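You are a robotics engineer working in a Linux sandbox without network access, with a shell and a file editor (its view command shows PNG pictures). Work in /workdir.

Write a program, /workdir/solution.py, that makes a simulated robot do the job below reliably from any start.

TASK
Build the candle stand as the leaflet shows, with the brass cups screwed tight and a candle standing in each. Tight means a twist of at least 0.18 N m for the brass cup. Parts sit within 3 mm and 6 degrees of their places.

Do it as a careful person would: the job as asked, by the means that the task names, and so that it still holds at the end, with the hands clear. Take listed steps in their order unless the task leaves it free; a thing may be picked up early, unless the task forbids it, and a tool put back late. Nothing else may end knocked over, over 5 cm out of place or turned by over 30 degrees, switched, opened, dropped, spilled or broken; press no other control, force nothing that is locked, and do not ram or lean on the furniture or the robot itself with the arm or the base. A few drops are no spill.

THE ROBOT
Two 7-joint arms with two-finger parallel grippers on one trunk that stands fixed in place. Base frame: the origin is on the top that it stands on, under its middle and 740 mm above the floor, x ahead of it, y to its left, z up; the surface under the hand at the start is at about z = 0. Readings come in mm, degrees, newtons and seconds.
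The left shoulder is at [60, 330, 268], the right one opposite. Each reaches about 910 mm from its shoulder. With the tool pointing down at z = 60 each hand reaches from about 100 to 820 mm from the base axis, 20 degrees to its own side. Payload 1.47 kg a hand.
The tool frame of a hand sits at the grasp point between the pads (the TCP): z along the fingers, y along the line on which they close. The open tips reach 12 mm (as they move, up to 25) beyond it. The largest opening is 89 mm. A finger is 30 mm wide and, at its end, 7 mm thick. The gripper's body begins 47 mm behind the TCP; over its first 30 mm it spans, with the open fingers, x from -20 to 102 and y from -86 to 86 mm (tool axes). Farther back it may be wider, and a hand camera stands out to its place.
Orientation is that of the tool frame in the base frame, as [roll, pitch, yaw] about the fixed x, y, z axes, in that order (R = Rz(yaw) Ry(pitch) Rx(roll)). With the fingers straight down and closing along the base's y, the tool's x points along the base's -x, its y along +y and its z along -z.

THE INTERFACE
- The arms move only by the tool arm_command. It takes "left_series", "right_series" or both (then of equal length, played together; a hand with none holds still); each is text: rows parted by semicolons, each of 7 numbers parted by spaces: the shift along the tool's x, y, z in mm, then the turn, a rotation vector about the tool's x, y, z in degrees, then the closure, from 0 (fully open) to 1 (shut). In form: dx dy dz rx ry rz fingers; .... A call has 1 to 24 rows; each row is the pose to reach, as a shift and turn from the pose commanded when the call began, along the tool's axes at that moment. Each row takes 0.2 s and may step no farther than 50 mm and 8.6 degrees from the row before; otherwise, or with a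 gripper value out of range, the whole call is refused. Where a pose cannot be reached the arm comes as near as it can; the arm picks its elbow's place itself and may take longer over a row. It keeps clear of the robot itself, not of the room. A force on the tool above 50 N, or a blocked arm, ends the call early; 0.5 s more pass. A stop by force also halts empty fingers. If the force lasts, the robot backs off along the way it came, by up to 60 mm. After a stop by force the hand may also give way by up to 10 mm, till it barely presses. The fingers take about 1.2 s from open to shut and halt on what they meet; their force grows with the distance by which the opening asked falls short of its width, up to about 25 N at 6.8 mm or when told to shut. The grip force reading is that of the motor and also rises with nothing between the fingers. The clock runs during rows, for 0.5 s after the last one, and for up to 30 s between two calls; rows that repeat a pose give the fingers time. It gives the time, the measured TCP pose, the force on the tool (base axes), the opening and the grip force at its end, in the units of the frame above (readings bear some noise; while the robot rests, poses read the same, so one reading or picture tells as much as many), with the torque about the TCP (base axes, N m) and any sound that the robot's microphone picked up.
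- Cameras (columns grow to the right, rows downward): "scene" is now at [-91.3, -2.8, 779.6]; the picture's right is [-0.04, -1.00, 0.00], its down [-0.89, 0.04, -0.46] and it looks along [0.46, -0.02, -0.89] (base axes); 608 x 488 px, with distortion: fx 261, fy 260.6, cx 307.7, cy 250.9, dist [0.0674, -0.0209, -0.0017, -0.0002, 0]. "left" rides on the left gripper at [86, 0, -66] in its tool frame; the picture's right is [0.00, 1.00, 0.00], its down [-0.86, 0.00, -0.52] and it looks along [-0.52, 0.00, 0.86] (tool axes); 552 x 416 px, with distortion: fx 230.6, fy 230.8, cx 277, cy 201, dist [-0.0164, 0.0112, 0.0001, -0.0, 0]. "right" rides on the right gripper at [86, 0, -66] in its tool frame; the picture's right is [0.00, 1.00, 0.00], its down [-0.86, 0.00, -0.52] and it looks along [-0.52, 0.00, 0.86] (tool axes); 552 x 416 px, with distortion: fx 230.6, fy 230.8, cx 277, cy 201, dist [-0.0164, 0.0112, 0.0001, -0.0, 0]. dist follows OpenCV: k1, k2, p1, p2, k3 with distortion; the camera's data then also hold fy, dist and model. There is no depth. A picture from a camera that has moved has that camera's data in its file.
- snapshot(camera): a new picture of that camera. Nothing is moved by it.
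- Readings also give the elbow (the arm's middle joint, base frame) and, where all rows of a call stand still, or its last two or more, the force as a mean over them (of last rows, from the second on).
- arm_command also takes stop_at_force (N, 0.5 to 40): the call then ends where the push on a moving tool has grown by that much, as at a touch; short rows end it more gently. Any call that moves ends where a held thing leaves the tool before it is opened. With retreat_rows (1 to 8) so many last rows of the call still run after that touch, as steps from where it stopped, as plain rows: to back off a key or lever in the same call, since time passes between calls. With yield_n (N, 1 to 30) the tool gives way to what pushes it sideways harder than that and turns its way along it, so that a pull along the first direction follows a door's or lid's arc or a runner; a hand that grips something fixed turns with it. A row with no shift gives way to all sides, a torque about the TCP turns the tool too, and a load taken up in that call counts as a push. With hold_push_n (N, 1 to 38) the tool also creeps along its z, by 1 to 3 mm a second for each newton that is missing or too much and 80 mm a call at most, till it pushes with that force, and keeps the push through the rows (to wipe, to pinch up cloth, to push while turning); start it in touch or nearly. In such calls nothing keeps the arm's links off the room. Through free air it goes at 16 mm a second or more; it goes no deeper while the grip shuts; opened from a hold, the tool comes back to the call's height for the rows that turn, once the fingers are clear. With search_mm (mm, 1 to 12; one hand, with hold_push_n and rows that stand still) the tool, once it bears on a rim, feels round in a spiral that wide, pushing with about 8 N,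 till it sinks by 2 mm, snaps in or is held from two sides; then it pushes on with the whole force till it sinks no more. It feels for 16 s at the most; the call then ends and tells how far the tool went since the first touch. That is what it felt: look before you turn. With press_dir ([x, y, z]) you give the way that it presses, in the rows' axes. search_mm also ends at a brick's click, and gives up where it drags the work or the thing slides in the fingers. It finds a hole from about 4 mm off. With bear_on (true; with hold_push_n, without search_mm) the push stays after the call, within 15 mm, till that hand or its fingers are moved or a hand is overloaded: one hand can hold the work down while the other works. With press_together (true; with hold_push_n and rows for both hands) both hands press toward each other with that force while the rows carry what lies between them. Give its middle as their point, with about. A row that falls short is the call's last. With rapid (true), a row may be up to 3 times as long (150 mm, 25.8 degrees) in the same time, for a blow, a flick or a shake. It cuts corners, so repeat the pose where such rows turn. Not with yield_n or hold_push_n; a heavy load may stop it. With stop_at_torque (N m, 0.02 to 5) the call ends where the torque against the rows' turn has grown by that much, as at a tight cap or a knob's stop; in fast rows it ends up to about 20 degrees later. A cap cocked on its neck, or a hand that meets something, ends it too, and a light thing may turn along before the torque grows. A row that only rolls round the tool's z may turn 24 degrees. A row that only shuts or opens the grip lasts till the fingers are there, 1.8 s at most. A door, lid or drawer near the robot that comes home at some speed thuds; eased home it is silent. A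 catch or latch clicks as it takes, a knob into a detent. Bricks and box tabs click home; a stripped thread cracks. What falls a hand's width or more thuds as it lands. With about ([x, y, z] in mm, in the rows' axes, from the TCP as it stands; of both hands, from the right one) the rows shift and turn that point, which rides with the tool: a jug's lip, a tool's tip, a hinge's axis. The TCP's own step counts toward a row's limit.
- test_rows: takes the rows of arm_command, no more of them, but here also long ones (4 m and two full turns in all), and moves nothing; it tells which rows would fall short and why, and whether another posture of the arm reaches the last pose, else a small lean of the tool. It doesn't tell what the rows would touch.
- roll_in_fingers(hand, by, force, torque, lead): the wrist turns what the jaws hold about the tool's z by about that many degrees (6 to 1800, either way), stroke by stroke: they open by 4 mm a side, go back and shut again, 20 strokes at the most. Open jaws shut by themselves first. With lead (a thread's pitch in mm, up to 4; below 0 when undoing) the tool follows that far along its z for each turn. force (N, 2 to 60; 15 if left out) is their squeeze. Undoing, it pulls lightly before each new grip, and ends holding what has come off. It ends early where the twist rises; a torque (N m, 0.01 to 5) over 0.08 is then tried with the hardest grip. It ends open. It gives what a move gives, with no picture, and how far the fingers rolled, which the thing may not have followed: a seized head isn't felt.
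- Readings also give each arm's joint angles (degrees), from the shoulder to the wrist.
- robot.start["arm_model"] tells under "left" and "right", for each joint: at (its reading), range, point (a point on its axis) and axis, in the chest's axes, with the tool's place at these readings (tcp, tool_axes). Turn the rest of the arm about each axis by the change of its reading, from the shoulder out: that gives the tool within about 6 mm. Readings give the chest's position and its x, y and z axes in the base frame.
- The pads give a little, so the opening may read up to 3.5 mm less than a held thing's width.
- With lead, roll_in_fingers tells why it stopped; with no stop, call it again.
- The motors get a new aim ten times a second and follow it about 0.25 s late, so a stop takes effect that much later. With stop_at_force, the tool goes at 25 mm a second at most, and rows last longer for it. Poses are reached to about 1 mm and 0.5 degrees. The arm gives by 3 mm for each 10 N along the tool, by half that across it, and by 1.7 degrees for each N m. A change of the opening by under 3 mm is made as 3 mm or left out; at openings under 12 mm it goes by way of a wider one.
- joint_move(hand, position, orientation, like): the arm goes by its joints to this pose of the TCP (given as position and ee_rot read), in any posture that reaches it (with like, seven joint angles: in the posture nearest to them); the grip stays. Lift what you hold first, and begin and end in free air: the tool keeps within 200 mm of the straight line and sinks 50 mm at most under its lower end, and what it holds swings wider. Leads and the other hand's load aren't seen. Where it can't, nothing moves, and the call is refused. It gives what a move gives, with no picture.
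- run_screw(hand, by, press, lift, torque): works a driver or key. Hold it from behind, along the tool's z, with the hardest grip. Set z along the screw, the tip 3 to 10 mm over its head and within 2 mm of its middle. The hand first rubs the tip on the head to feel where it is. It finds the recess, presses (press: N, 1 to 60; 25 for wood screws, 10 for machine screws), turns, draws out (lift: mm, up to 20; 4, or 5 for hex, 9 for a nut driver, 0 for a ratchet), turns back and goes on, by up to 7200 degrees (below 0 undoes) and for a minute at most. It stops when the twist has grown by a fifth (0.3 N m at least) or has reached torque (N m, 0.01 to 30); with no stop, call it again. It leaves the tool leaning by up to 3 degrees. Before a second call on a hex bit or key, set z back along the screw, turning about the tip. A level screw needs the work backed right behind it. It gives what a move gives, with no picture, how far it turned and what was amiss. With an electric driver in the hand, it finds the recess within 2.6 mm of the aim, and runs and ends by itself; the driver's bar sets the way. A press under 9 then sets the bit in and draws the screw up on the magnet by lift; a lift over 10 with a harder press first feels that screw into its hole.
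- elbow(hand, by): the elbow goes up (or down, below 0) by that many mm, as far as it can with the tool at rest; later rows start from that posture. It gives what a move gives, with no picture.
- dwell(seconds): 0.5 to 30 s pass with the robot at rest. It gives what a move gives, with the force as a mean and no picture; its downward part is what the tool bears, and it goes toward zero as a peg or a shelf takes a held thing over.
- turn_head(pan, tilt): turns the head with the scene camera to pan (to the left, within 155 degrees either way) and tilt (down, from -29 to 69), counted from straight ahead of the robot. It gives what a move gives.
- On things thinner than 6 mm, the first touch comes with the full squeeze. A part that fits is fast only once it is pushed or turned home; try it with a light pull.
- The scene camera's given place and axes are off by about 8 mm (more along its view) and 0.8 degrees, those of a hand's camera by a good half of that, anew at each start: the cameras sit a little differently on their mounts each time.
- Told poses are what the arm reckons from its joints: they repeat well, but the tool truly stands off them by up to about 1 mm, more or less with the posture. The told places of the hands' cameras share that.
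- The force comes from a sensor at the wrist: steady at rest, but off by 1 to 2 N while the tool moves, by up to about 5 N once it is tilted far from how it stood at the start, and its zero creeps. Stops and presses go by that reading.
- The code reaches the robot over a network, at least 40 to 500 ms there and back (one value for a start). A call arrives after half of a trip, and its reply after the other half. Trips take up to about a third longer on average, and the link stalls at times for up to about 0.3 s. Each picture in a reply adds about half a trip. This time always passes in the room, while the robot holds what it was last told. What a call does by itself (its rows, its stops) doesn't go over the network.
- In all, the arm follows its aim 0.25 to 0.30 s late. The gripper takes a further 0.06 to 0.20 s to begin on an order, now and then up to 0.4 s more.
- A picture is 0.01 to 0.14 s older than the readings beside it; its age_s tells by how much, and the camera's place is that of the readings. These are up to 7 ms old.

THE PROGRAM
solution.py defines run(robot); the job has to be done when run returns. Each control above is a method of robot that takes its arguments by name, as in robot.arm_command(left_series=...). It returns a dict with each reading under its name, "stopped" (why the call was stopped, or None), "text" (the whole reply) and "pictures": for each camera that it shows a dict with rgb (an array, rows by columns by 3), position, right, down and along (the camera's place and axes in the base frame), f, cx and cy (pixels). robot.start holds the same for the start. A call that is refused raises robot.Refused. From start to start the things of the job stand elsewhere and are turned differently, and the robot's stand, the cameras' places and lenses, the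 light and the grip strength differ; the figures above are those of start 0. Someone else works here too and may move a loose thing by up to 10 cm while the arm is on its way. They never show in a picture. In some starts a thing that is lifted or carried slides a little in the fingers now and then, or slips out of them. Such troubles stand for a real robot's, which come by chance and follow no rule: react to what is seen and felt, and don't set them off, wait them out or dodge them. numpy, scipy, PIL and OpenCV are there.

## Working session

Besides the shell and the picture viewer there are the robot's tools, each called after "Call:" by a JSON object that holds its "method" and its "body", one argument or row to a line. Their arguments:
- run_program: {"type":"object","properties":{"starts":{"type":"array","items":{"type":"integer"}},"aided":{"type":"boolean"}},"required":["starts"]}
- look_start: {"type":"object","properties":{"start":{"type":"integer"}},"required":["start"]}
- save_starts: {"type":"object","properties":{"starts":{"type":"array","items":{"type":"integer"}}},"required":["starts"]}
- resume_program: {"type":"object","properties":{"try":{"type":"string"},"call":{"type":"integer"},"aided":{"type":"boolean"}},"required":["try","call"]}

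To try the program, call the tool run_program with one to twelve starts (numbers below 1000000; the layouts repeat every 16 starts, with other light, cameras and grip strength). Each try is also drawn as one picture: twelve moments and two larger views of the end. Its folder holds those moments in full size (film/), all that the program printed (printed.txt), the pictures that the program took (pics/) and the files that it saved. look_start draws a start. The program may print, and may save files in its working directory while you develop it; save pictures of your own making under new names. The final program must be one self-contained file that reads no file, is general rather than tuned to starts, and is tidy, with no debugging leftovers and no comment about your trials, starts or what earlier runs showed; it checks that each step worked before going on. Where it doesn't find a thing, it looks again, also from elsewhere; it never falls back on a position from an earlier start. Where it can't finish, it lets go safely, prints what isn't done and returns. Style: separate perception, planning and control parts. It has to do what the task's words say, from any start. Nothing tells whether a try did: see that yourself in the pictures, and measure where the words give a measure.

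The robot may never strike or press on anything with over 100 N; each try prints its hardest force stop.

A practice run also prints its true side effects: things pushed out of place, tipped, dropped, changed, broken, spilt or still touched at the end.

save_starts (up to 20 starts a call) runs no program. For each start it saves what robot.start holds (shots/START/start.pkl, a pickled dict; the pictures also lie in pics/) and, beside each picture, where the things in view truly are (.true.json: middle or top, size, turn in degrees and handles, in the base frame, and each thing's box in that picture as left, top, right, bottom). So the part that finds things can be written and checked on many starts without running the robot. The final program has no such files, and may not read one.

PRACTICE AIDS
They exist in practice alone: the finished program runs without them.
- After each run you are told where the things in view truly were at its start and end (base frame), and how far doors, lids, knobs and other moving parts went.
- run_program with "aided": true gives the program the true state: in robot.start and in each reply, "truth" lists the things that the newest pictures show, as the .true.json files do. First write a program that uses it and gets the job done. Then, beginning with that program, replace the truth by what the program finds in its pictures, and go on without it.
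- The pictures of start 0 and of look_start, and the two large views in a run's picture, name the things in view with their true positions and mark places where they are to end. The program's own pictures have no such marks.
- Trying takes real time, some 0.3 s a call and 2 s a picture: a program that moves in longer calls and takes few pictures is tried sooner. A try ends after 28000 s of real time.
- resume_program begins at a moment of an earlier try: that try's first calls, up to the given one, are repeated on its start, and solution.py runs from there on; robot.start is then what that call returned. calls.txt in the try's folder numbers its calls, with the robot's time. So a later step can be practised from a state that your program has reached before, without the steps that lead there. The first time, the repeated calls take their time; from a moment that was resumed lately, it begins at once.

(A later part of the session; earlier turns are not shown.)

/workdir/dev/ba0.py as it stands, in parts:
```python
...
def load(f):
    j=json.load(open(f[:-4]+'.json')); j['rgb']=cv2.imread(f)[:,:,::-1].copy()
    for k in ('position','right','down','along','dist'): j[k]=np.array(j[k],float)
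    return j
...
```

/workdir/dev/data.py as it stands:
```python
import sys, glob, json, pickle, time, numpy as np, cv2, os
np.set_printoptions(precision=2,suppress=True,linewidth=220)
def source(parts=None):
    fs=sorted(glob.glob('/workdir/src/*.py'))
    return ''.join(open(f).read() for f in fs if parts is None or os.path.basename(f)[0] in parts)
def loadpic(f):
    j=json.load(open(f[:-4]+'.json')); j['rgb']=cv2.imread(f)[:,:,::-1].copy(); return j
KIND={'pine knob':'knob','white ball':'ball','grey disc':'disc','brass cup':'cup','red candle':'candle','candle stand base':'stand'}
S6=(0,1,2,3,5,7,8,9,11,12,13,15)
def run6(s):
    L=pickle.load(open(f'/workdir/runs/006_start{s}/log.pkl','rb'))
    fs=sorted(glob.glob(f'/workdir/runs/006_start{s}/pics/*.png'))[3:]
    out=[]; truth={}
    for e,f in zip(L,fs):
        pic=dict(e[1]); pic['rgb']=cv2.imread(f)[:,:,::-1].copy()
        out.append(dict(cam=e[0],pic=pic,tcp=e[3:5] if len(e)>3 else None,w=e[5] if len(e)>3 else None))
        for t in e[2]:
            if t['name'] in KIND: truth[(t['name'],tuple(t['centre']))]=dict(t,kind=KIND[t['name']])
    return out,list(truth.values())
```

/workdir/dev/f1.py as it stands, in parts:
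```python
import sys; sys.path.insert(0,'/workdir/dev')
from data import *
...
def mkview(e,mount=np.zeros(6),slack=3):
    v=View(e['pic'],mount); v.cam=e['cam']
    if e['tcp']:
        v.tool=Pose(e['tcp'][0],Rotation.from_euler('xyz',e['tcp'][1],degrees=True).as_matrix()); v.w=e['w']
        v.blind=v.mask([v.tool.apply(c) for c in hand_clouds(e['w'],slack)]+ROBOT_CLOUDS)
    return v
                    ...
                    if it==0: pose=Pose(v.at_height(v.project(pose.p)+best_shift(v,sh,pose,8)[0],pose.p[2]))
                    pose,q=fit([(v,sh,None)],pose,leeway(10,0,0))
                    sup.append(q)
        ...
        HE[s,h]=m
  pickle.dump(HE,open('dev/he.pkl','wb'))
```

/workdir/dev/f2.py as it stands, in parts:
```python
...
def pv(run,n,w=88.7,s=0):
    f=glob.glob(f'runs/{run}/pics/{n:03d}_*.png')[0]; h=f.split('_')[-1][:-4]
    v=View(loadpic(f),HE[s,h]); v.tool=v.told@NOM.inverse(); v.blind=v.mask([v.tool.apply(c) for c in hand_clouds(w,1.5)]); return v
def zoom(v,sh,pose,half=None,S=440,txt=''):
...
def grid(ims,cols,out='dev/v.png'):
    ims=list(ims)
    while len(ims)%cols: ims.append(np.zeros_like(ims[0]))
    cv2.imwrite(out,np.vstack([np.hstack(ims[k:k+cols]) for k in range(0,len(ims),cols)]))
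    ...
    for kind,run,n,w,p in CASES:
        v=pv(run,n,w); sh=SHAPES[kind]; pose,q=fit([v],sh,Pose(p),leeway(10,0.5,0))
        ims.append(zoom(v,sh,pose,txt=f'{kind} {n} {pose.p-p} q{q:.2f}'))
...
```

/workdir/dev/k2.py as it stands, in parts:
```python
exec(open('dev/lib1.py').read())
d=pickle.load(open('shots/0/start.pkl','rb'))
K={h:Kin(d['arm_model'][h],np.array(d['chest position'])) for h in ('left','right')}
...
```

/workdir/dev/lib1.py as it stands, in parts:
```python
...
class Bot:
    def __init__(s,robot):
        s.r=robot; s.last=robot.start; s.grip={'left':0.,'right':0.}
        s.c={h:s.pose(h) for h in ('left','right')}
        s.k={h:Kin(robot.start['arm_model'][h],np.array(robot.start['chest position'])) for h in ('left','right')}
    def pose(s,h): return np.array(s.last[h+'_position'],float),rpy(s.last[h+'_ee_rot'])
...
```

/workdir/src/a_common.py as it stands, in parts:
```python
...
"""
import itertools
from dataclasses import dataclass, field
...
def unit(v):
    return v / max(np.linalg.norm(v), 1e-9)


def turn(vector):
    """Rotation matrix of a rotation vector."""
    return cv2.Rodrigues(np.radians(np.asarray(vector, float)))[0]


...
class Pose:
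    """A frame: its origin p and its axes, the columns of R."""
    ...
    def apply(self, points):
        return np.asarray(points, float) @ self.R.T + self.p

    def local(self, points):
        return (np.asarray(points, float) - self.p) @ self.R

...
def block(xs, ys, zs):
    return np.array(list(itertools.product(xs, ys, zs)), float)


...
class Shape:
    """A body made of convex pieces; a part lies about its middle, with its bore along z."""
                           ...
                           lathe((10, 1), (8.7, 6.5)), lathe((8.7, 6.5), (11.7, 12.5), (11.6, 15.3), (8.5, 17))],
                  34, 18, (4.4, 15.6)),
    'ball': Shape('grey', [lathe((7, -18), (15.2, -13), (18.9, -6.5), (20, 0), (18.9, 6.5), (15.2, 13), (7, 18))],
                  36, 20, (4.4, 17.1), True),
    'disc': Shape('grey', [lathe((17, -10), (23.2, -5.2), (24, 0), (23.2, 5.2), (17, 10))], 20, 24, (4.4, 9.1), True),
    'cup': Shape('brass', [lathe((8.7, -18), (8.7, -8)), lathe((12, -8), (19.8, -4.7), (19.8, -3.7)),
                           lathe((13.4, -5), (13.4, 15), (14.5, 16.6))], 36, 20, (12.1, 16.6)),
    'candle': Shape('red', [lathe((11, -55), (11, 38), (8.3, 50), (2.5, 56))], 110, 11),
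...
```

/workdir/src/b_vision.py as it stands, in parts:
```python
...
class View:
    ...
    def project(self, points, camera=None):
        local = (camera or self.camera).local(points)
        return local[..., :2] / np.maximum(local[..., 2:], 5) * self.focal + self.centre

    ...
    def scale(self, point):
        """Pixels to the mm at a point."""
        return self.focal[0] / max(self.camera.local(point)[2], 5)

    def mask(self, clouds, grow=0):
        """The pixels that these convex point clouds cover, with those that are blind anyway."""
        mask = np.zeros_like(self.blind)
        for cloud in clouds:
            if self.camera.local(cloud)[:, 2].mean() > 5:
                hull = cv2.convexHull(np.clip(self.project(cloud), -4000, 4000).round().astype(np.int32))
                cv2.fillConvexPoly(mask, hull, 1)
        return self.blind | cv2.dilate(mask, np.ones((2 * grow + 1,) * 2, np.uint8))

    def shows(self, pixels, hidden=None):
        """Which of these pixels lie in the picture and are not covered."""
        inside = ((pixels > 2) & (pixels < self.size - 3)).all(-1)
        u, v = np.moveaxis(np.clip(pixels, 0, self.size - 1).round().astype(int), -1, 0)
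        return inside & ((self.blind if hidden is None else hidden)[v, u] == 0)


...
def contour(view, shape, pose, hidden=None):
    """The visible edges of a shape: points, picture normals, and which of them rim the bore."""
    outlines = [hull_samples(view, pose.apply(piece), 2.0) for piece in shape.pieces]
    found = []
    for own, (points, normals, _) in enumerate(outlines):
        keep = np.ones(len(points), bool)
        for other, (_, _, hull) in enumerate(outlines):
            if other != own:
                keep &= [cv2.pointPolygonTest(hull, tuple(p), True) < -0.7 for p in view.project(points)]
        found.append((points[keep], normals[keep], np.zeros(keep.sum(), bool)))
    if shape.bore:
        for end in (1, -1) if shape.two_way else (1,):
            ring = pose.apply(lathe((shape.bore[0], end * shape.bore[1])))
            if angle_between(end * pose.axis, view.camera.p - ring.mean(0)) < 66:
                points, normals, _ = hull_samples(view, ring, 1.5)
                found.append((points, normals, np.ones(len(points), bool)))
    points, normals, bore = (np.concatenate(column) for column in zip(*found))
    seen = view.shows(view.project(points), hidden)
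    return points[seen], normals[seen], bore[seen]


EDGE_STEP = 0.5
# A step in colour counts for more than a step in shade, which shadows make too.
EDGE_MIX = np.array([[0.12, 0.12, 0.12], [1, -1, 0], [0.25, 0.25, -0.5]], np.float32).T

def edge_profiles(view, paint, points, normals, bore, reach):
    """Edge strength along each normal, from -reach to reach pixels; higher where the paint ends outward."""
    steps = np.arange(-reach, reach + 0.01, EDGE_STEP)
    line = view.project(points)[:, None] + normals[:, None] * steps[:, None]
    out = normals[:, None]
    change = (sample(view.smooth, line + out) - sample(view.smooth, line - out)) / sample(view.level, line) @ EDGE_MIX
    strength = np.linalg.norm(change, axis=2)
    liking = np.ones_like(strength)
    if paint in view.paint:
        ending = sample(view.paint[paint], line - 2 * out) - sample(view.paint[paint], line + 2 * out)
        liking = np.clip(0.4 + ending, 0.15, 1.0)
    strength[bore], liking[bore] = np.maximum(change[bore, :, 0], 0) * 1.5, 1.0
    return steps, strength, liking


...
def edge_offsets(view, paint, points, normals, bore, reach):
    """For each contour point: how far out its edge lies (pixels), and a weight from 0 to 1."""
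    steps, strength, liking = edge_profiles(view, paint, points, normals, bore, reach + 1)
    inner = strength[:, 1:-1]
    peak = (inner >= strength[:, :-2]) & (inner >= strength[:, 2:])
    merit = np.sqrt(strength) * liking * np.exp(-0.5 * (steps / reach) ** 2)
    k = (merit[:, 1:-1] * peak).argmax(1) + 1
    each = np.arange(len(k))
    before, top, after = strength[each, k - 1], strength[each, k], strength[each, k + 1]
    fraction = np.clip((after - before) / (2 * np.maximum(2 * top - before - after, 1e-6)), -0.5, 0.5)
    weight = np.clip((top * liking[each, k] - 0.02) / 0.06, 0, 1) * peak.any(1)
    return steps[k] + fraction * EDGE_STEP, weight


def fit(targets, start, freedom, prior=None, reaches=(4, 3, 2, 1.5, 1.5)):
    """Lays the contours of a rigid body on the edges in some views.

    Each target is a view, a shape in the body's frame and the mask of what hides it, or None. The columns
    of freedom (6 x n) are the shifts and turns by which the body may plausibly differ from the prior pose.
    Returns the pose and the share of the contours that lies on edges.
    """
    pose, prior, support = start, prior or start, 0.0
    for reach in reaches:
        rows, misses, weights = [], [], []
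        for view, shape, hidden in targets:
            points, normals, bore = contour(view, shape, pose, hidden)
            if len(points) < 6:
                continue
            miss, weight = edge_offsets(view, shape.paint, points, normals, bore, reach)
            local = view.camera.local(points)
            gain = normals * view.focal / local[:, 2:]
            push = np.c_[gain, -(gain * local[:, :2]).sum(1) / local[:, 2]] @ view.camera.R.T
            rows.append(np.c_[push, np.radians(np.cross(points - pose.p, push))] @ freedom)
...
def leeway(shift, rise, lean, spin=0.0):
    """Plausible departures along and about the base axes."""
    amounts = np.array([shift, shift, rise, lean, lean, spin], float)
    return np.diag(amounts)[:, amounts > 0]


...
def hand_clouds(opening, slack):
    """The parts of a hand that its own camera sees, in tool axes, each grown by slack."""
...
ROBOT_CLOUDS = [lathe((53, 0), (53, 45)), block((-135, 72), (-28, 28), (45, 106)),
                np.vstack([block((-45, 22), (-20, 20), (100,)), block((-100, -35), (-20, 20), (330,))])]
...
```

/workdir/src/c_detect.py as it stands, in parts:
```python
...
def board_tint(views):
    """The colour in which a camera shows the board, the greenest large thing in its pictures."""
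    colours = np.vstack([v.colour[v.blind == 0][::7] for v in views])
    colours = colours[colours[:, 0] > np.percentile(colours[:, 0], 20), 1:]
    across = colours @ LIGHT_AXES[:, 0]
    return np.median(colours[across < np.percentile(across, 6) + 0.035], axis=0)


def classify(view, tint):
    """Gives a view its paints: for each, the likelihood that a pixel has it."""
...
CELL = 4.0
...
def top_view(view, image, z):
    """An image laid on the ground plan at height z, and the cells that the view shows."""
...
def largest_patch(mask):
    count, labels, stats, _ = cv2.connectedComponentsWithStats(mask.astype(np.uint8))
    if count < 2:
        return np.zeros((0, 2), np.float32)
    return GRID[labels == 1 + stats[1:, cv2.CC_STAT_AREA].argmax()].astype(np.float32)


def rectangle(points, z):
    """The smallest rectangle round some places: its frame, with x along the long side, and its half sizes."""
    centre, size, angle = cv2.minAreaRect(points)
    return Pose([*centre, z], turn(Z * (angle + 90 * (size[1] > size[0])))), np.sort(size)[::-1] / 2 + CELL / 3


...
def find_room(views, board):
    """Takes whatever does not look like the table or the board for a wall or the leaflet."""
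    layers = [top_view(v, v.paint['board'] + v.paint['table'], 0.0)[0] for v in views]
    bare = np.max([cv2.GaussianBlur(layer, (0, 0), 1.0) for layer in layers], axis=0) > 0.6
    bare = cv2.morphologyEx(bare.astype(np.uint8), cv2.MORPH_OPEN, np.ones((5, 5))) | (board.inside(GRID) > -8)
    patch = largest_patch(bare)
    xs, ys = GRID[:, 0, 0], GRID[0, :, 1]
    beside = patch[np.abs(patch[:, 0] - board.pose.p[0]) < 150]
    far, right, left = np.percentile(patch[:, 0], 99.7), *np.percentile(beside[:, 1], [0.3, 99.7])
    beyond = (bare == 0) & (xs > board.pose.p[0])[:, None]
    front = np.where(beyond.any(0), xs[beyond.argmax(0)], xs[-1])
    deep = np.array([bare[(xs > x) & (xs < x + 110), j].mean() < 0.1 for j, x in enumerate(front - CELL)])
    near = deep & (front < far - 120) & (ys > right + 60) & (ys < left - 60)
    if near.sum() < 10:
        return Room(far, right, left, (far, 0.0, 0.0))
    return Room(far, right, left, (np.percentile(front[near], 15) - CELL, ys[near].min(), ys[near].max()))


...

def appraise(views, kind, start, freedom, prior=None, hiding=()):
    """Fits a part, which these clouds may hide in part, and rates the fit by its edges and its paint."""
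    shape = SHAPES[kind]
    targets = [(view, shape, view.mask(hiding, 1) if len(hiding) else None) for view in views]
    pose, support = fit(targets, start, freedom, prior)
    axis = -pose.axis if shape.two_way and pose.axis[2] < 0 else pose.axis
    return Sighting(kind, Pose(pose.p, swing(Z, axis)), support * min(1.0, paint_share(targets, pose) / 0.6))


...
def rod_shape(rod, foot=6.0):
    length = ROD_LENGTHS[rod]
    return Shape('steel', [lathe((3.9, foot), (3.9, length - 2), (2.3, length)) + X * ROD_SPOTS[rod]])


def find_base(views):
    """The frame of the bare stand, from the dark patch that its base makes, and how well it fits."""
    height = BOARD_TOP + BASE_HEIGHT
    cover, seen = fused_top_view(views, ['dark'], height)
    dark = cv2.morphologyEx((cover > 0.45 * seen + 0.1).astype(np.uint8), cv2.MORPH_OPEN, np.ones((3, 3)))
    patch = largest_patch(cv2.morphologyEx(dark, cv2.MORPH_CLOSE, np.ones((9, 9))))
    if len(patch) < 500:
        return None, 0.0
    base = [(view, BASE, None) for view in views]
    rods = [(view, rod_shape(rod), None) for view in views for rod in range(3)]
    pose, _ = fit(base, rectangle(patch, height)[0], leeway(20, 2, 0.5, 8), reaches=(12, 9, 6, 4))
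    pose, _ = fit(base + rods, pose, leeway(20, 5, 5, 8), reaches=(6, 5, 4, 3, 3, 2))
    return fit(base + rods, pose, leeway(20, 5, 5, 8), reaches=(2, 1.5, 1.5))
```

```bash
cd /workdir; cat > dev/f7.py <<'E'
import sys; sys.path.insert(0,'/workdir/dev')
from f1 import *
HE=pickle.load(open('dev/he.pkl','rb'))
out=[]
for s in (0,2,3,8,15):
    E,T=run6(s); V=[]
    for h in ('right','left'):
        W=[mkview(e,HE[s,h],2) for e in E if e['cam']==h]; tint=board_tint(W)
        for v in W: classify(v,tint)
        V+=W
    base,q=find_base(V); yaw=np.degrees(np.arctan2(base.R[1,0],base.R[0,0])); base=Pose([*base.p[:2],37],turn(Z*yaw))
    errs=[]
    for v in V:
        P,N,B=contour(v,BASE,base)
        if len(P)<60: continue
        m,w=edge_offsets(v,'dark',P,N,B,3); L=base.local(P); mm=m/np.array([v.scale(p) for p in P])
        for l,x,y,ww in zip(L,m,mm,w): out.append((l[2],abs(l[0])>146 and abs(l[1])<38,x,y,ww))
        p1,q1=fit([(v,BASE,None)],base,leeway(5,0,0,2)); p2,q2=fit([(v,BASE,None)]+[(v,rod_shape(r),None) for r in range(3)],base,leeway(5,0,0,2))
        d=unit((v.camera.p-base.p)*[1,1,0]); errs.append([(p1.p-base.p)@d,(p2.p-base.p)@d,q1,q2])
    print(s,np.array(errs).T)
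o=np.array(out)
for name,k in (('top long',(o[:,0]>-3)&(o[:,1]==0)),('top end',(o[:,0]>-3)&(o[:,1]==1)),('bot long',(o[:,0]<-25)&(o[:,1]==0)),('bot end',(o[:,0]<-25)&(o[:,1]==1))):
    print(name,k.sum(),'px',np.percentile(o[k,2],[20,50,80]),'mm',np.percentile(o[k,3],[20,50,80]),o[k,4].mean())
d=pickle.load(open('shots/0/start.pkl','rb')); print(d['arm_model']['right']); print(d['arm_model']['left']['range'], d.keys())
E
python3 dev/f7.py; grep -h -A3 -i "test_rows" runs/00[345]*/calls.txt | head -12; grep -h -i "fall short\|would\|reach" runs/00[345]*/*.txt | cut -c1-600 | head
```

```text
0 [[ 0.25  0.79 -1.27  0.56  0.11 -0.88  0.5  -0.39  1.88 -0.68 -0.34  4.  ]
 [ 0.41  0.62  0.83  0.8   0.08 -0.53  1.3  -0.11  0.93  0.11 -0.32  3.46]
 [ 0.89  0.92  0.56  0.61  0.78  0.82  0.77  0.8   0.48  0.48  0.6   0.68]
 [ 0.89  0.88  0.73  0.69  0.84  0.86  0.81  0.85  0.58  0.58  0.72  0.75]]
2 [[ 1.05 -0.51  0.5  -4.19 -5.34 -0.29 -0.72 -1.47 -0.32  0.16 -1.9  -1.47 -1.18]
 [-0.39 -0.43  0.27  1.15  0.28  0.02 -0.5  -1.13 -0.57 -0.04 -1.51 -1.57 -0.83]
 [ 0.78  0.86  0.69  0.49  0.84  0.68  0.86  0.88  0.91  0.47  0.49  0.73  0.86]
 [ 0.8   0.86  0.76  0.65  0.84  0.74  0.88  0.8   0.88  0.61  0.66  0.7   0.8 ]]
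3 [[-5.4  -5.25  0.05  0.54  0.24 -0.13 -0.46 -2.12 -0.1  -3.98  0.59 -0.1  -0.44  0.82]
 [ 0.29  0.15  0.24  0.41 -0.05  0.29 -0.71 -1.39 -0.57 -1.46 -0.49 -0.8  -0.7  -0.85]
 [ 0.69  0.83  0.91  0.87  0.8   0.96  0.33  0.57  0.73  0.69  0.59  0.76  0.68  0.73]
 [ 0.7   0.84  0.89  0.85  0.82  0.9   0.54  0.69  0.75  0.67  0.66  0.74  0.64  0.68]]
8 [[ 1.21 -0.59  0.91 -3.61 -4.69 -0.03 -1.65  1.04  1.74  2.72 -0.18 -0.47  0.39]
 [-0.76 -0.59  0.36  1.26  2.31  0.11 -1.3   2.4   1.96  1.73 -0.98 -0.64  1.31]
 [ 0.73  0.81  0.51  0.55  0.48  0.65  0.74  0.85  0.87  0.51  0.59  0.61  0.78]
 [ 0.76  0.84  0.67  0.66  0.64  0.74  0.8   0.77  0.87  0.61  0.65  0.65  0.73]]
15 [[ 2.91 -0.37 -3.56 -1.14 -0.8  -2.88 -0.43 -0.05 -0.57 -0.86 -0.85  1.47]
 [ 0.08 -0.35  0.32 -0.47 -0.79 -0.7  -0.19  0.35  0.56 -0.33 -0.98  2.29]
 [ 0.63  0.74  0.51  0.52  0.8   0.56  0.77  0.8   0.51  0.5   0.73  0.72]
 [ 0.71  0.81  0.73  0.6   0.75  0.72  0.79  0.82  0.59  0.62  0.74  0.73]]
top long 3823 px [-1.05 -0.72 -0.41] mm [-1.83 -1.22 -0.64] 0.9460397366374164
top end 1063 px [-1.22 -0.81 -0.34] mm [-2.02 -1.44 -0.52] 0.907267882855765
bot long 3296 px [-2.37 -0.5  -0.09] mm [-3.83 -0.83 -0.15] 0.9246629076168954
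bot end 637 px [-1.81 -0.62 -0.17] mm [-2.62 -0.99 -0.26] 0.8644528291517141
{'at': [29.14, 5.28, 8.63, 99.76, -0.8, 75.0, -141.98], 'range': [[-175.0, 175.0], [-116.0, 118.0], [-175.0, 175.0], [-3.0, 181.0], [-175.0, 175.0], [-95.0, 178.0], [-175.0, 175.0]], 'point': [[60.0, -330.0, 0.0], [60.0, -330.0, 0.0], [83.6, -316.9, 291.8], [124.9, -284.8, 287.0], [402.3, -69.9, 273.3], [402.3, -69.9, 273.3], [462.2, -23.2, 176.4]], 'axis': [[0.0, 0.0, 1.0], [-0.4869, 0.8734, 0.0], [0.0804, 0.0448, 0.9958], [-0.6119, 0.7908, 0.0138], [0.7618, 0.594, -0.2585], [-0.6148, 0.7887, 0.0003], [0.0001, 0.0004, -1.0]], 'slides': [False, False, False, False, False, False, False], 'tcp': [462.2, -23.1, 26.6], 'tool_axes': [[-1.0, 0.0014, -0.0001], [0.0014, 1.0, 0.0004], [0.0001, 0.0004, -1.0]]}
[[-175.0, 175.0], [-116.0, 118.0], [-175.0, 175.0], [-3.0, 181.0], [-175.0, 175.0], [-95.0, 178.0], [-175.0, 175.0]] dict_keys(['stopped', 'text', 'clock', 'left_position', 'left_ee_rot', 'left_ft_force', 'left_torque', 'left_width', 'left_gripper_force', 'left_joint angles', 'left_elbow', 'right_position', 'right_ee_rot', 'right_ft_force', 'right_torque', 'right_width', 'right_gripper_force', 'right_joint angles', 'right_elbow', 'chest position', 'chest axes', 'head pan, tilt', 'pictures', 'arm_model'])
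```

```bash
cd /workdir; python3 - <<'E'
s=open('src/b_vision.py').read()
s=s.replace("import copy\n","")
s=s.replace('''    def mask(self, clouds, grow=0):
        """The pixels that these convex point clouds cover, with those that are blind anyway."""
        mask = np.zeros_like(self.blind)
''','''    def without(self, clouds):
        """The same view, blind also where these convex point clouds cover it."""
        mask = np.zeros_like(self.blind)
''').replace('''        return self.blind | cv2.dilate(mask, np.ones((2 * grow + 1,) * 2, np.uint8))
''','''        rest = copy.copy(self)
        rest.blind = self.blind | cv2.dilate(mask, np.ones((3, 3), np.uint8))
        return rest
''').replace("def shows(self, pixels, hidden=None):","def shows(self, pixels):").replace("((self.blind if hidden is None else hidden)[v, u] == 0)","(self.blind[v, u] == 0)")
s=s.replace(", hidden=None):","):").replace(", hidden)",")").replace("for view, shape, hidden in targets","for view, shape in targets")
s=s.replace("and which of them rim the bore","and which of them are dark on the inside").replace("np.zeros(keep.sum(), bool)))","np.full(keep.sum(), shape.paint == 'dark')))")
s=s.replace("normals, bore","normals, dark").replace("bore[seen]","dark[seen]").replace("strength[bore], liking[bore] = np.maximum(change[bore, :, 0], 0) * 1.5, 1.0\n    return steps, strength, liking","strength[dark], liking[dark] = np.maximum(change[dark, :, 0], 0) * 1.5, 1.0\n    return steps, strength, liking")
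s=s.replace("return steps[k] + fraction * EDGE_STEP, weight","return steps[k] + fraction * EDGE_STEP + GLARE * dark, weight").replace("EDGE_STEP = 0.5\n","EDGE_STEP = 0.5\nGLARE = 0.3     # pixels by which light bleeds into a dark thing\n")
s=s.replace('''    Each target is a view, a shape in the body's frame and the mask of what hides it, or None. The columns
    of freedom (6 x n) are the shifts and turns by which the body may plausibly differ from the prior pose.
''','''    Each target is a view and a shape in the body's frame. The columns of freedom (6 x n) are the shifts
    and turns by which the body may plausibly differ from the prior pose.
''')
open('src/b_vision.py','w').write(s)
s=open('src/a_common.py').read()
s=s.replace("import itertools","import copy\nimport itertools").replace("(4.4, 15.6)","(4.6, 15.6)").replace("(4.4, 17.1)","(4.55, 17.1)").replace("(4.4, 9.1)","(4.55, 9.1)").replace("(12.1, 16.6)","(12.25, 16.6)")
open('src/a_common.py','w').write(s)
s=open('src/c_detect.py').read()
s=s.replace(", hidden=None):","):").replace(", hidden)",")").replace("for view, shape, hidden in targets","for view, shape in targets").replace(", prior=None, hiding=()):",", prior=None):").replace("Fits a part, which these clouds may hide in part, and rates","Fits a part and rates").replace("(view, shape, view.mask(hiding, 1) if len(hiding) else None)","(view, shape)").replace("BASE, None)","BASE)").replace("rod_shape(rod), None)","rod_shape(rod))")
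s=s.replace('''    patch = largest_patch(bare)
''','''    shown = np.max([top_view(v, v.paint['board'], 0.0)[1] for v in views], axis=0) > 0
    patch = largest_patch(bare)
''').replace('''    deep = np.array([bare[(xs > x) & (xs < x + 110), j].mean() < 0.1 for j, x in enumerate(front - CELL)])
    near = deep & (front < far - 120) & (ys > right + 60) & (ys < left - 60)
''','''    covered = shown & (bare == 0)
    deep = np.array([covered[(xs >= x) & (xs < x + 110), j].mean() > 0.9 for j, x in enumerate(front)])
    near = deep & (front < far - 120) & (ys > right + 60) & (ys < left - 60)
''')
open('src/c_detect.py','w').write(s)
s=open('dev/f1.py').read()
s=s.replace("v.blind=v.mask([v.tool.apply(c) for c in hand_clouds(e['w'],slack)]+ROBOT_CLOUDS)","v=v.without([v.tool.apply(c) for c in hand_clouds(e['w'],slack)]+ROBOT_CLOUDS)").replace("(v,sh,None)","(v,sh)")
open('dev/f1.py','w').write(s)
s=open('dev/f2.py').read()
s=s.replace("v.blind=v.mask([v.tool.apply(c) for c in hand_clouds(w,1.5)]); return v","return v.without([v.tool.apply(c) for c in hand_clouds(w,1)])").replace("fit([v],sh,","fit([(v,sh)],")
open('dev/f2.py','w').write(s)
s=open('dev/f7.py').read()
s=s.replace(",None)",")").split("d=pickle.load(open('shots")[0].replace("print(s,np.array(errs).T)","print(s,np.array(errs).T[:3])")
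open('dev/f7.py','w').write(s)
E
python3 dev/f1.py >/dev/null; python3 dev/f7.py; python3 dev/f5.py 0 1 7 9
```

```text
0 [[ 1.03  1.31 -0.68  1.19  0.55 -0.03  1.45  0.2  -1.73  0.37  0.27  2.87]
 [ 1.05  1.15  0.47  1.12  0.43 -0.04  1.56  0.26  0.28  0.48  0.31  2.54]
 [ 0.95  0.92  0.7   0.65  0.92  0.97  0.96  0.95  0.59  0.71  0.92  0.72]]
2 [[ 1.07  0.08 -2.56  0.54  0.81 -0.11  0.2  -0.42 -0.06 -2.32 -1.05 -0.52 -0.36]
 [ 0.64  0.1  -0.33  0.51  0.64 -0.01  0.27 -0.19 -0.19 -0.91 -0.97 -0.55 -0.15]
 [ 0.91  0.89  0.68  0.67  0.92  0.59  0.93  0.96  0.93  0.62  0.77  0.93  0.92]]
3 [[ 0.79 -4.15  0.48  0.87  0.4   0.46  0.2  -2.56  0.36  4.61  0.08  0.9   0.93  1.56]
 [ 0.86 -0.21  0.56  0.82  0.24  0.48 -0.78 -1.04  0.45 -0.54  0.    0.57  0.84  0.64]
 [ 0.91  0.89  0.97  0.97  0.96  1.    0.46  0.66  0.94  0.84  0.9   0.93  0.95  0.95]]
8 [[ 1.46 -0.11  0.24  0.16  3.49 -0.19 -0.16  1.97  2.53  1.76  0.33  0.21  1.83]
 [ 0.32 -0.13  0.1   0.71  1.71 -0.2  -0.38  2.98  2.41  1.04  0.48  0.19  2.39]
 [ 0.87  0.89  0.84  0.83  0.55  0.76  0.84  0.95  0.92  0.87  0.95  0.67  0.91]]
15 [[ 1.43  0.65 -2.36 -0.55 -0.39 -1.79  0.55  0.71 -0.51  0.19 -0.13  1.55]
 [ 0.83  0.45 -0.21 -0.22 -0.41  0.11  0.7   0.68  0.14  0.37 -0.22  2.06]
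 [ 0.95  0.85  0.64  0.68  0.89  0.82  0.96  0.95  0.67  0.72  0.94  0.82]]
top long 3811 px [-0.63 -0.32  0.02] mm [-1.08 -0.53  0.03] 0.966406943630597
top end 1055 px [-0.74 -0.35  0.14] mm [-1.24 -0.63  0.24] 0.9348706849678574
bot long 3292 px [-1.5   0.04  0.45] mm [-2.45  0.08  0.78] 0.9962210758008687
bot end 635 px [-0.77 -0.12  0.4 ] mm [-1.11 -0.18  0.68] 0.9662258226571121
0 board [391.28  31.52] [449.64 175.45] [ 784. -592.  588.] [ 580. -184.  496.] base [-0.71  0.43 -1.41] tilt 0.1/0 yaw 89.5/89 q 0.82 3
     disc T24/23 e0.9 q0.91 | ball T38/37 e0.5 q0.95  FALSE 5.3s
1 board [336. -26.] [447.33 177.33] [ 732. -640.  540.] [ 528. -232.  472.] base [ 0.86 -0.07 -0.25] tilt 5.1/5 yaw 73.0/73 q 0.85 3
     disc T0/0 e0.3 q0.79  FALSE disc[199 155  25]T39q0.47 4.3s
7 board [338.  74.] [447.33 175.33] [ 736. -536.  632.] [ 520. -112.  568.] base [ 1.07 -0.04 -1.3 ] tilt 0.1/0 yaw 90.0/90 q 0.82 3
       FALSE ball[153 292  26]T60q0.60 disc[-92 561  16]T24q0.46 5.2s
9 board [335.78 -44.4 ] [449.81 175.84] [ 736. -640.  536.] [ 532. -236.  472.] base [-0.37 -0.25 -1.36] tilt 0.1/0 yaw 109.6/110 q 0.89 3
     disc T0/0 e0.8 q0.68 | ball T80/78 e1.5 q0.97 | disc T0/0 e0.7 q0.72  FALSE disc[ -95 -268   16]T26q0.48 disc[   4 -637   16]T31q0.47 4.8s
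```

```bash
cd /workdir; cat > dev/f6.py <<'E'
import sys; sys.path.insert(0,'/workdir/dev')
from f2 import *
ims=[]
for s,c,yaw in ((0,(305.3,33.4),89.5),(3,(305,-105),172.6)):
  E,T=run6(s); V=[mkview(e,HE[s,e['cam']],2) for e in E if e['cam']!='scene']
  pose=Pose([*c,37],turn(Z*yaw))
  for v in V:
    P,N,B=contour(v,BASE,pose)
    if len(P)<60: continue
    p1,q=fit([(v,BASE)],pose,leeway(5,0,0,2))
    if q>0.75: continue
    half=170*v.scale(pose.p); S=640; im=zoom(v,BASE,pose,S=S,half=half,txt='%.2f'%q); m,w=edge_offsets(v,'dark',P,N,B,3)
    cc=v.project(pose.p); k=S/2/half
    for p in v.project(P)+N*m[:,None]: cv2.circle(im,tuple((S/2-k*(p-cc)).round().astype(int)),1,(0,255,255),-1)
    ims.append(im)
grid(ims[:6],3)
E
python3 dev/f6.py
```

```text
(no output)
```

View /workdir/dev/v.png

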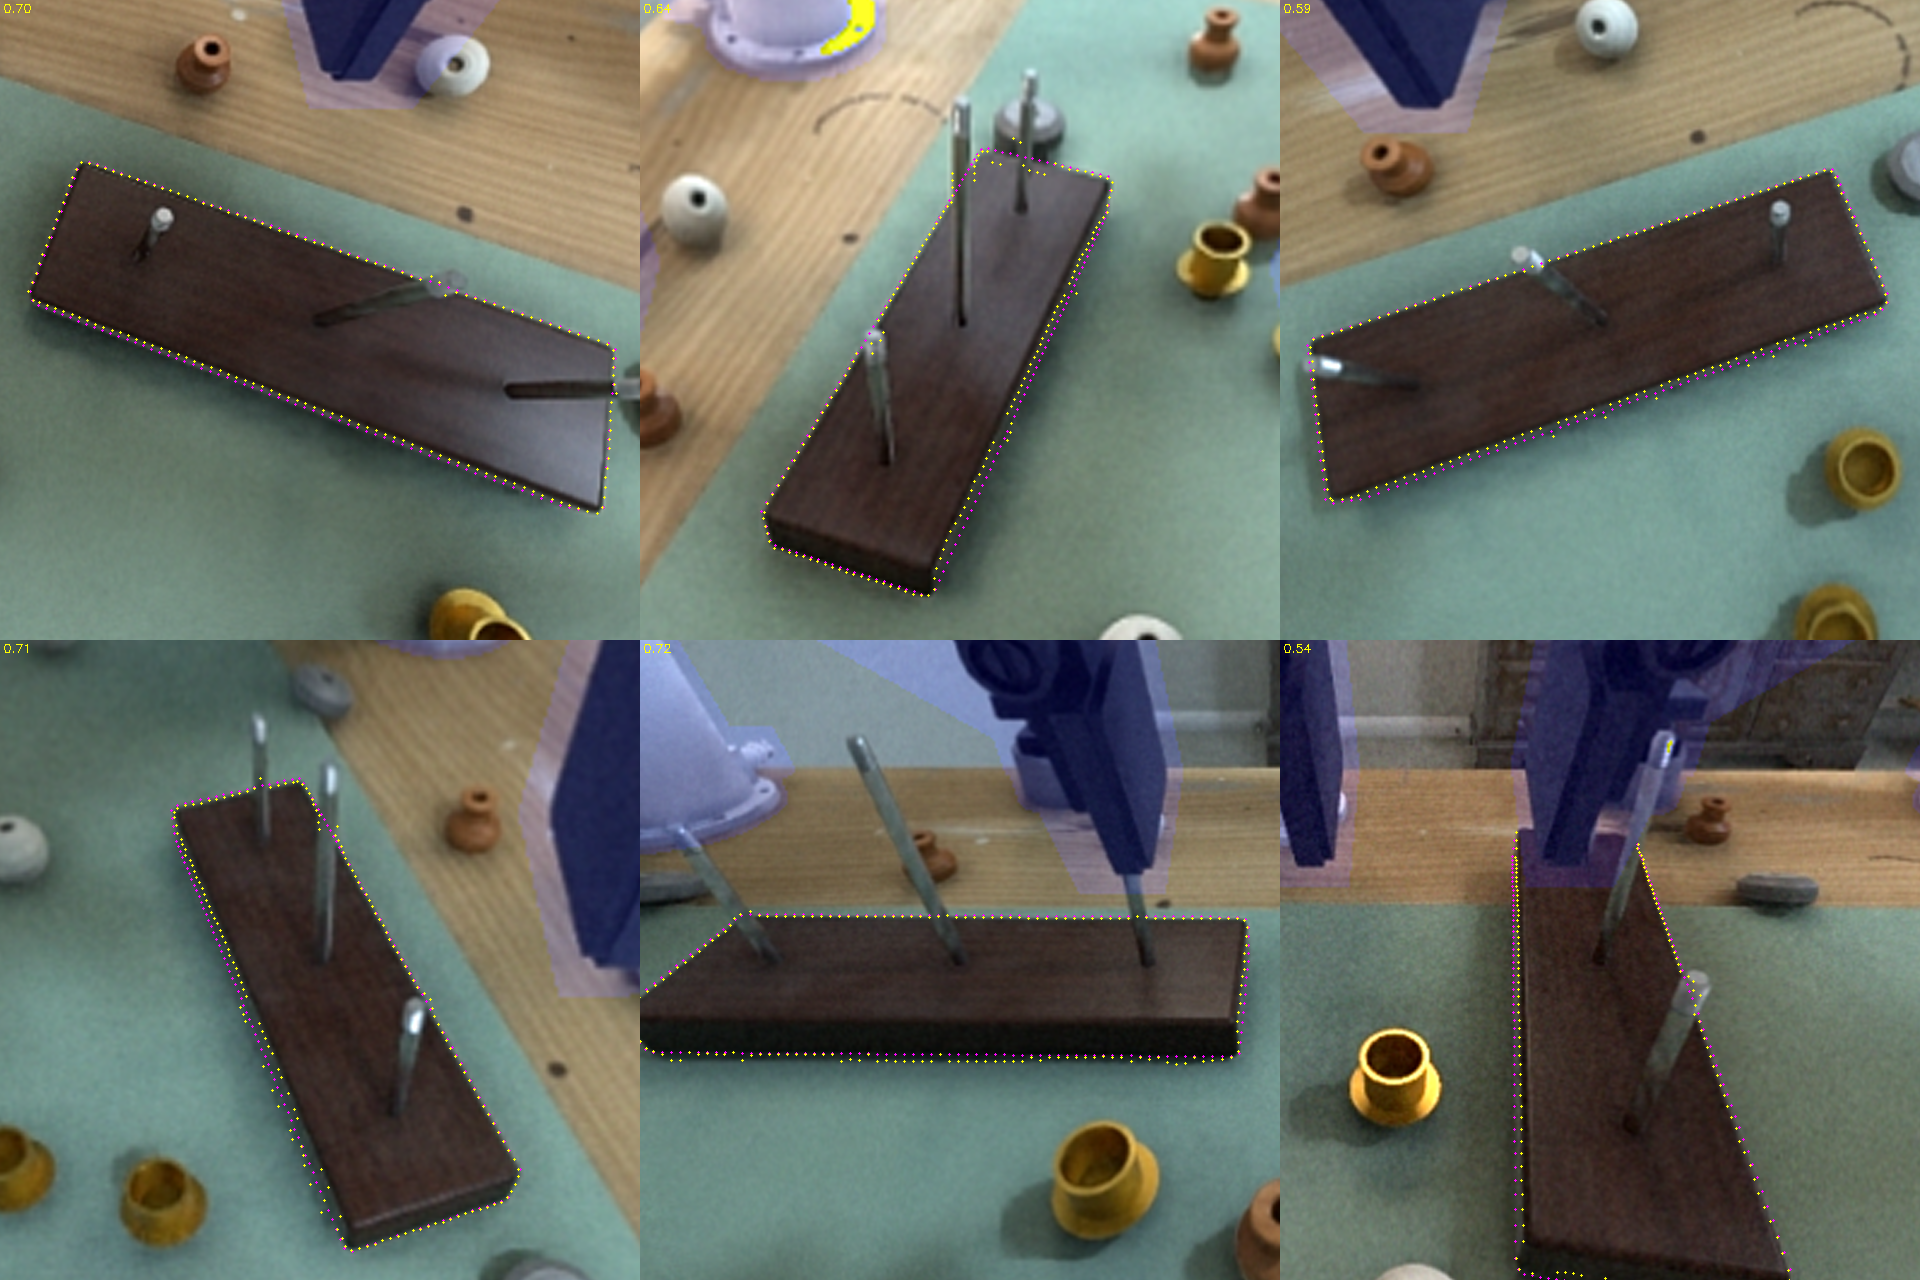

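```bash
cd /workdir; sed -i "s/np.full(keep.sum(), shape.paint == 'dark')))/np.zeros(keep.sum(), bool)))/; s/and which of them are dark on the inside/and which of them rim the dark bore/" src/b_vision.py
cat > dev/f7.py <<'E'
import sys; sys.path.insert(0,'/workdir/dev')
from f1 import *
HE=pickle.load(open('dev/he.pkl','rb'))
D=[]
for s in (0,2,3,8,15,12,7):
    E,T=run6(s); V=[]
    for h in ('right','left'):
        W=[mkview(e,HE[s,h],2) for e in E if e['cam']==h]; tint=board_tint(W)
        for v in W: classify(v,tint)
        V+=W
    base,q=find_base(V); yaw=np.degrees(np.arctan2(base.R[1,0],base.R[0,0])); D.append((V,Pose([*base.p[:2],37],turn(Z*yaw))))
for a,b,z in ((149,41.5,-1),(149,41.5,-2),(148.7,41.2,-1.2),(149.3,41.8,-1.5)):
  TOP=Shape('dark',[block((-a,a),(-b,b),(z,))]); out=[]; errs=[]
  for V,base in D:
    base,_=fit([(v,TOP) for v in V],base,leeway(5,0,0,2))
    for v in V:
        P,N,B=contour(v,TOP,base)
        if len(P)<60: continue
        m,w=edge_offsets(v,'dark',P,N,B,3); L=base.local(P); mm=m/np.array([v.scale(p) for p in P]); c=base.local(v.camera.p)
        for l,x,y,ww in zip(L,m,mm,w):
            end=abs(l[0])>146 and abs(l[1])<38; k=0 if end else 1
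            out.append(((c[k]-l[k])*np.sign(l[k])/c[2],end,x,y,ww))
        p1,q1=fit([(v,TOP)],base,leeway(5,0,0,2)); p2,q2=fit([(v,TOP)]+[(v,rod_shape(r)) for r in range(3)],base,leeway(5,0,0,2))
        d=unit((v.camera.p-base.p)*[1,1,0]); errs.append([(p1.p-base.p)@d,(p2.p-base.p)@d,q1,q2])
  print(a,b,z,np.percentile(errs,[5,25,50,75,95],axis=0).T.ravel())
  o=np.array(out)
  for lo,hi in ((-9,-0.5),(-0.5,0),(0,0.5),(0.5,9)):
    k=(o[:,0]>lo)&(o[:,0]<=hi); print('   ',lo,hi,k.sum(),'px',np.percentile(o[k,2],[10,50,90]),'mm',np.percentile(o[k,3],[10,50,90]),o[k,4].mean().round(2))
E
python3 dev/f7.py
```

```text
149 41.5 -1 [-0.57  0.33  1.29  2.21  4.09 -0.5   0.17  1.08  2.09  3.68  0.69  0.79  0.85  0.9   0.95  0.74  0.78  0.82  0.84  0.9 ]
    -9 -0.5 4430 px [-1.3  -0.54  0.2 ] mm [-2.28 -1.01  0.36] 0.91
    -0.5 0 2399 px [-1.12  0.07  1.03] mm [-1.8   0.11  1.44] 0.96
    0 0.5 2907 px [-0.71  0.25  1.57] mm [-1.09  0.38  2.31] 0.96
    0.5 9 2958 px [-0.93  0.26  1.93] mm [-1.58  0.46  3.09] 0.92
149 41.5 -2 [-0.91  0.02  0.76  1.54  2.73 -0.85 -0.18  0.63  1.38  2.5   0.7   0.81  0.86  0.91  0.95  0.75  0.8   0.83  0.86  0.89]
    -9 -0.5 4434 px [-0.89 -0.28  0.34] mm [-1.67 -0.5   0.59] 0.91
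    -0.5 0 2402 px [-0.89  0.1   0.97] mm [-1.44  0.15  1.41] 0.97
    0 0.5 2909 px [-0.51  0.35  1.43] mm [-0.81  0.54  2.16] 0.96
    0.5 9 2962 px [-1.07  0.15  1.72] mm [-1.75  0.25  2.65] 0.93
148.7 41.2 -1.2 [-0.43  0.24  1.2   2.08  3.66 -0.66  0.13  0.99  1.97  3.4   0.7   0.8   0.86  0.9   0.94  0.74  0.79  0.82  0.85  0.88]
    -9 -0.5 4432 px [-1.07 -0.39  0.36] mm [-1.93 -0.68  0.62] 0.91
    -0.5 0 2400 px [-0.87  0.26  1.25] mm [-1.35  0.39  1.78] 0.96
    0 0.5 2907 px [-0.49  0.45  1.72] mm [-0.78  0.7   2.53] 0.96
    0.5 9 2962 px [-0.87  0.37  1.95] mm [-1.34  0.63  3.1 ] 0.93
149.3 41.8 -1.5 [-0.64  0.19  0.88  1.97  3.37 -0.66  0.03  0.83  1.71  2.97  0.67  0.77  0.84  0.9   0.96  0.73  0.78  0.81  0.83  0.91]
    -9 -0.5 4429 px [-1.19 -0.52  0.13] mm [-2.13 -0.95  0.24] 0.91
    -0.5 0 2401 px [-1.17 -0.05  0.78] mm [-1.94 -0.07  1.15] 0.96
    0 0.5 2906 px [-0.8   0.1   1.28] mm [-1.22  0.16  1.92] 0.96
    0.5 9 2957 px [-1.17  0.09  1.66] mm [-1.91  0.13  2.61] 0.93
```

```bash
cd /workdir; python3 - <<'E'
s=open('src/b_vision.py').read()
s=s.replace("np.zeros(keep.sum(), bool)))","np.full(keep.sum(), shape.paint == 'dark')))").replace("and which of them rim the dark bore","and which of them are dark on the inside")
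open('src/b_vision.py','w').write(s)
s=open('src/c_detect.py').read()
a=s.index("def find_base(")
s=s[:a]+'''def base_target(view, pose):
    """The base's outline, less its glossy sides where they mirror the board toward this camera."""
    eye, half = pose.local(view.camera.p), np.array([BASE_LENGTH, BASE_WIDTH]) / 2
    mirrors = []
    for k in (0, 1):
        if -5 < abs(eye[k]) - half[k] < 0.55 * eye[2]:
            spans = [(-half[0], half[0]), (-half[1], half[1])]
            spans[k] = np.sign(eye[k]) * (half[k] + np.array([-4, 4]))
            mirrors.append(pose.apply(block(*spans, (0, -BASE_HEIGHT))))
    return view.without(mirrors), BASE


'''+s[a:]
s=s.replace('''    base = [(view, BASE) for view in views]
    rods = [(view, rod_shape(rod)) for view in views for rod in range(3)]
    pose, _ = fit(base, rectangle(patch, height)[0], leeway(20, 2, 0.5, 8), reaches=(12, 9, 6, 4))
    pose, _ = fit(base + rods, pose, leeway(20, 5, 5, 8), reaches=(6, 5, 4, 3, 3, 2))
    return fit(base + rods, pose, leeway(20, 5, 5, 8), reaches=(2, 1.5, 1.5))
''','''    pose, _ = fit([(view, BASE) for view in views], rectangle(patch, height)[0], leeway(20, 2, 0.5, 8),
                  reaches=(12, 9, 6, 4))
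    targets = [base_target(view, pose) for view in views] + [(v, rod_shape(rod)) for v in views for rod in range(3)]
    return fit(targets, pose, leeway(20, 5, 5, 8), reaches=(6, 5, 4, 3, 3, 2, 2, 1.5, 1.5))
''')
open('src/c_detect.py','w').write(s)
s=open('dev/f7.py').read()
s=s.replace("((149,41.5,-1),(149,41.5,-2),(148.7,41.2,-1.2),(149.3,41.8,-1.5))","((0,0,2.5),(0,0,3.5),(0.3,0.3,3.0))").replace("TOP=Shape('dark',[block((-a,a),(-b,b),(z,))]);","TOP=BASE=Shape('dark',[np.vstack([block((-150+a+z,150-a-z),(-42.5+b+z,42.5-b-z),(0,-28)),block((-150+a,150-a),(-42.5+b+z,42.5-b-z),(-z,-28+z)),block((-150+a+z,150-a-z),(-42.5+b,42.5-b),(-z,-28+z))])]);").replace("(v,TOP)","base_target(v,base)").replace("contour(v,TOP,base)","contour(*base_target(v,base),base)")
open('dev/f7.py','w').write(s)
E
python3 dev/f7.py
```

```text
0 0 2.5 [-0.58 -0.19  0.32  0.95  2.82 -0.71 -0.2   0.23  0.77  2.52  0.83  0.91  0.94  0.96  0.97  0.77  0.83  0.86  0.9   0.93]
    -9 -0.5 4103 px [-0.92 -0.25  0.38] mm [-1.57 -0.45  0.69] 0.95
    -0.5 0 2236 px [-0.71 -0.03  0.55] mm [-1.11 -0.05  0.86] 0.98Traceback (most recent call last):
  File "/workdir/dev/f7.py", line 28, in <module>
    k=(o[:,0]>lo)&(o[:,0]<=hi); print('   ',lo,hi,k.sum(),'px',np.percentile(o[k,2],[10,50,90]),'mm',np.percentile(o[k,3],[10,50,90]),o[k,4].mean().round(2))
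                                                               ~~~~~~~~~~~~~^^^^^^^^^^^^^^^^^^^
    return _quantile_unchecked(
        a, q, axis, out, overwrite_input, method, keepdims, weights)
    return _ureduce(a,
                    func=_quantile_ureduce_func,
    ...<5 lines>...
                    overwrite_input=overwrite_input,
                    method=method)
    r = func(a, **kwargs)
    result = _quantile(arr,
                       quantiles=q,
    ...<2 lines>...
                       out=out,
                       weights=wgt)
    slices_having_nans = np.isnan(arr[-1, ...])
                                  ~~~^^^^^^^^^
IndexError: index -1 is out of bounds for axis 0 with size 0
```

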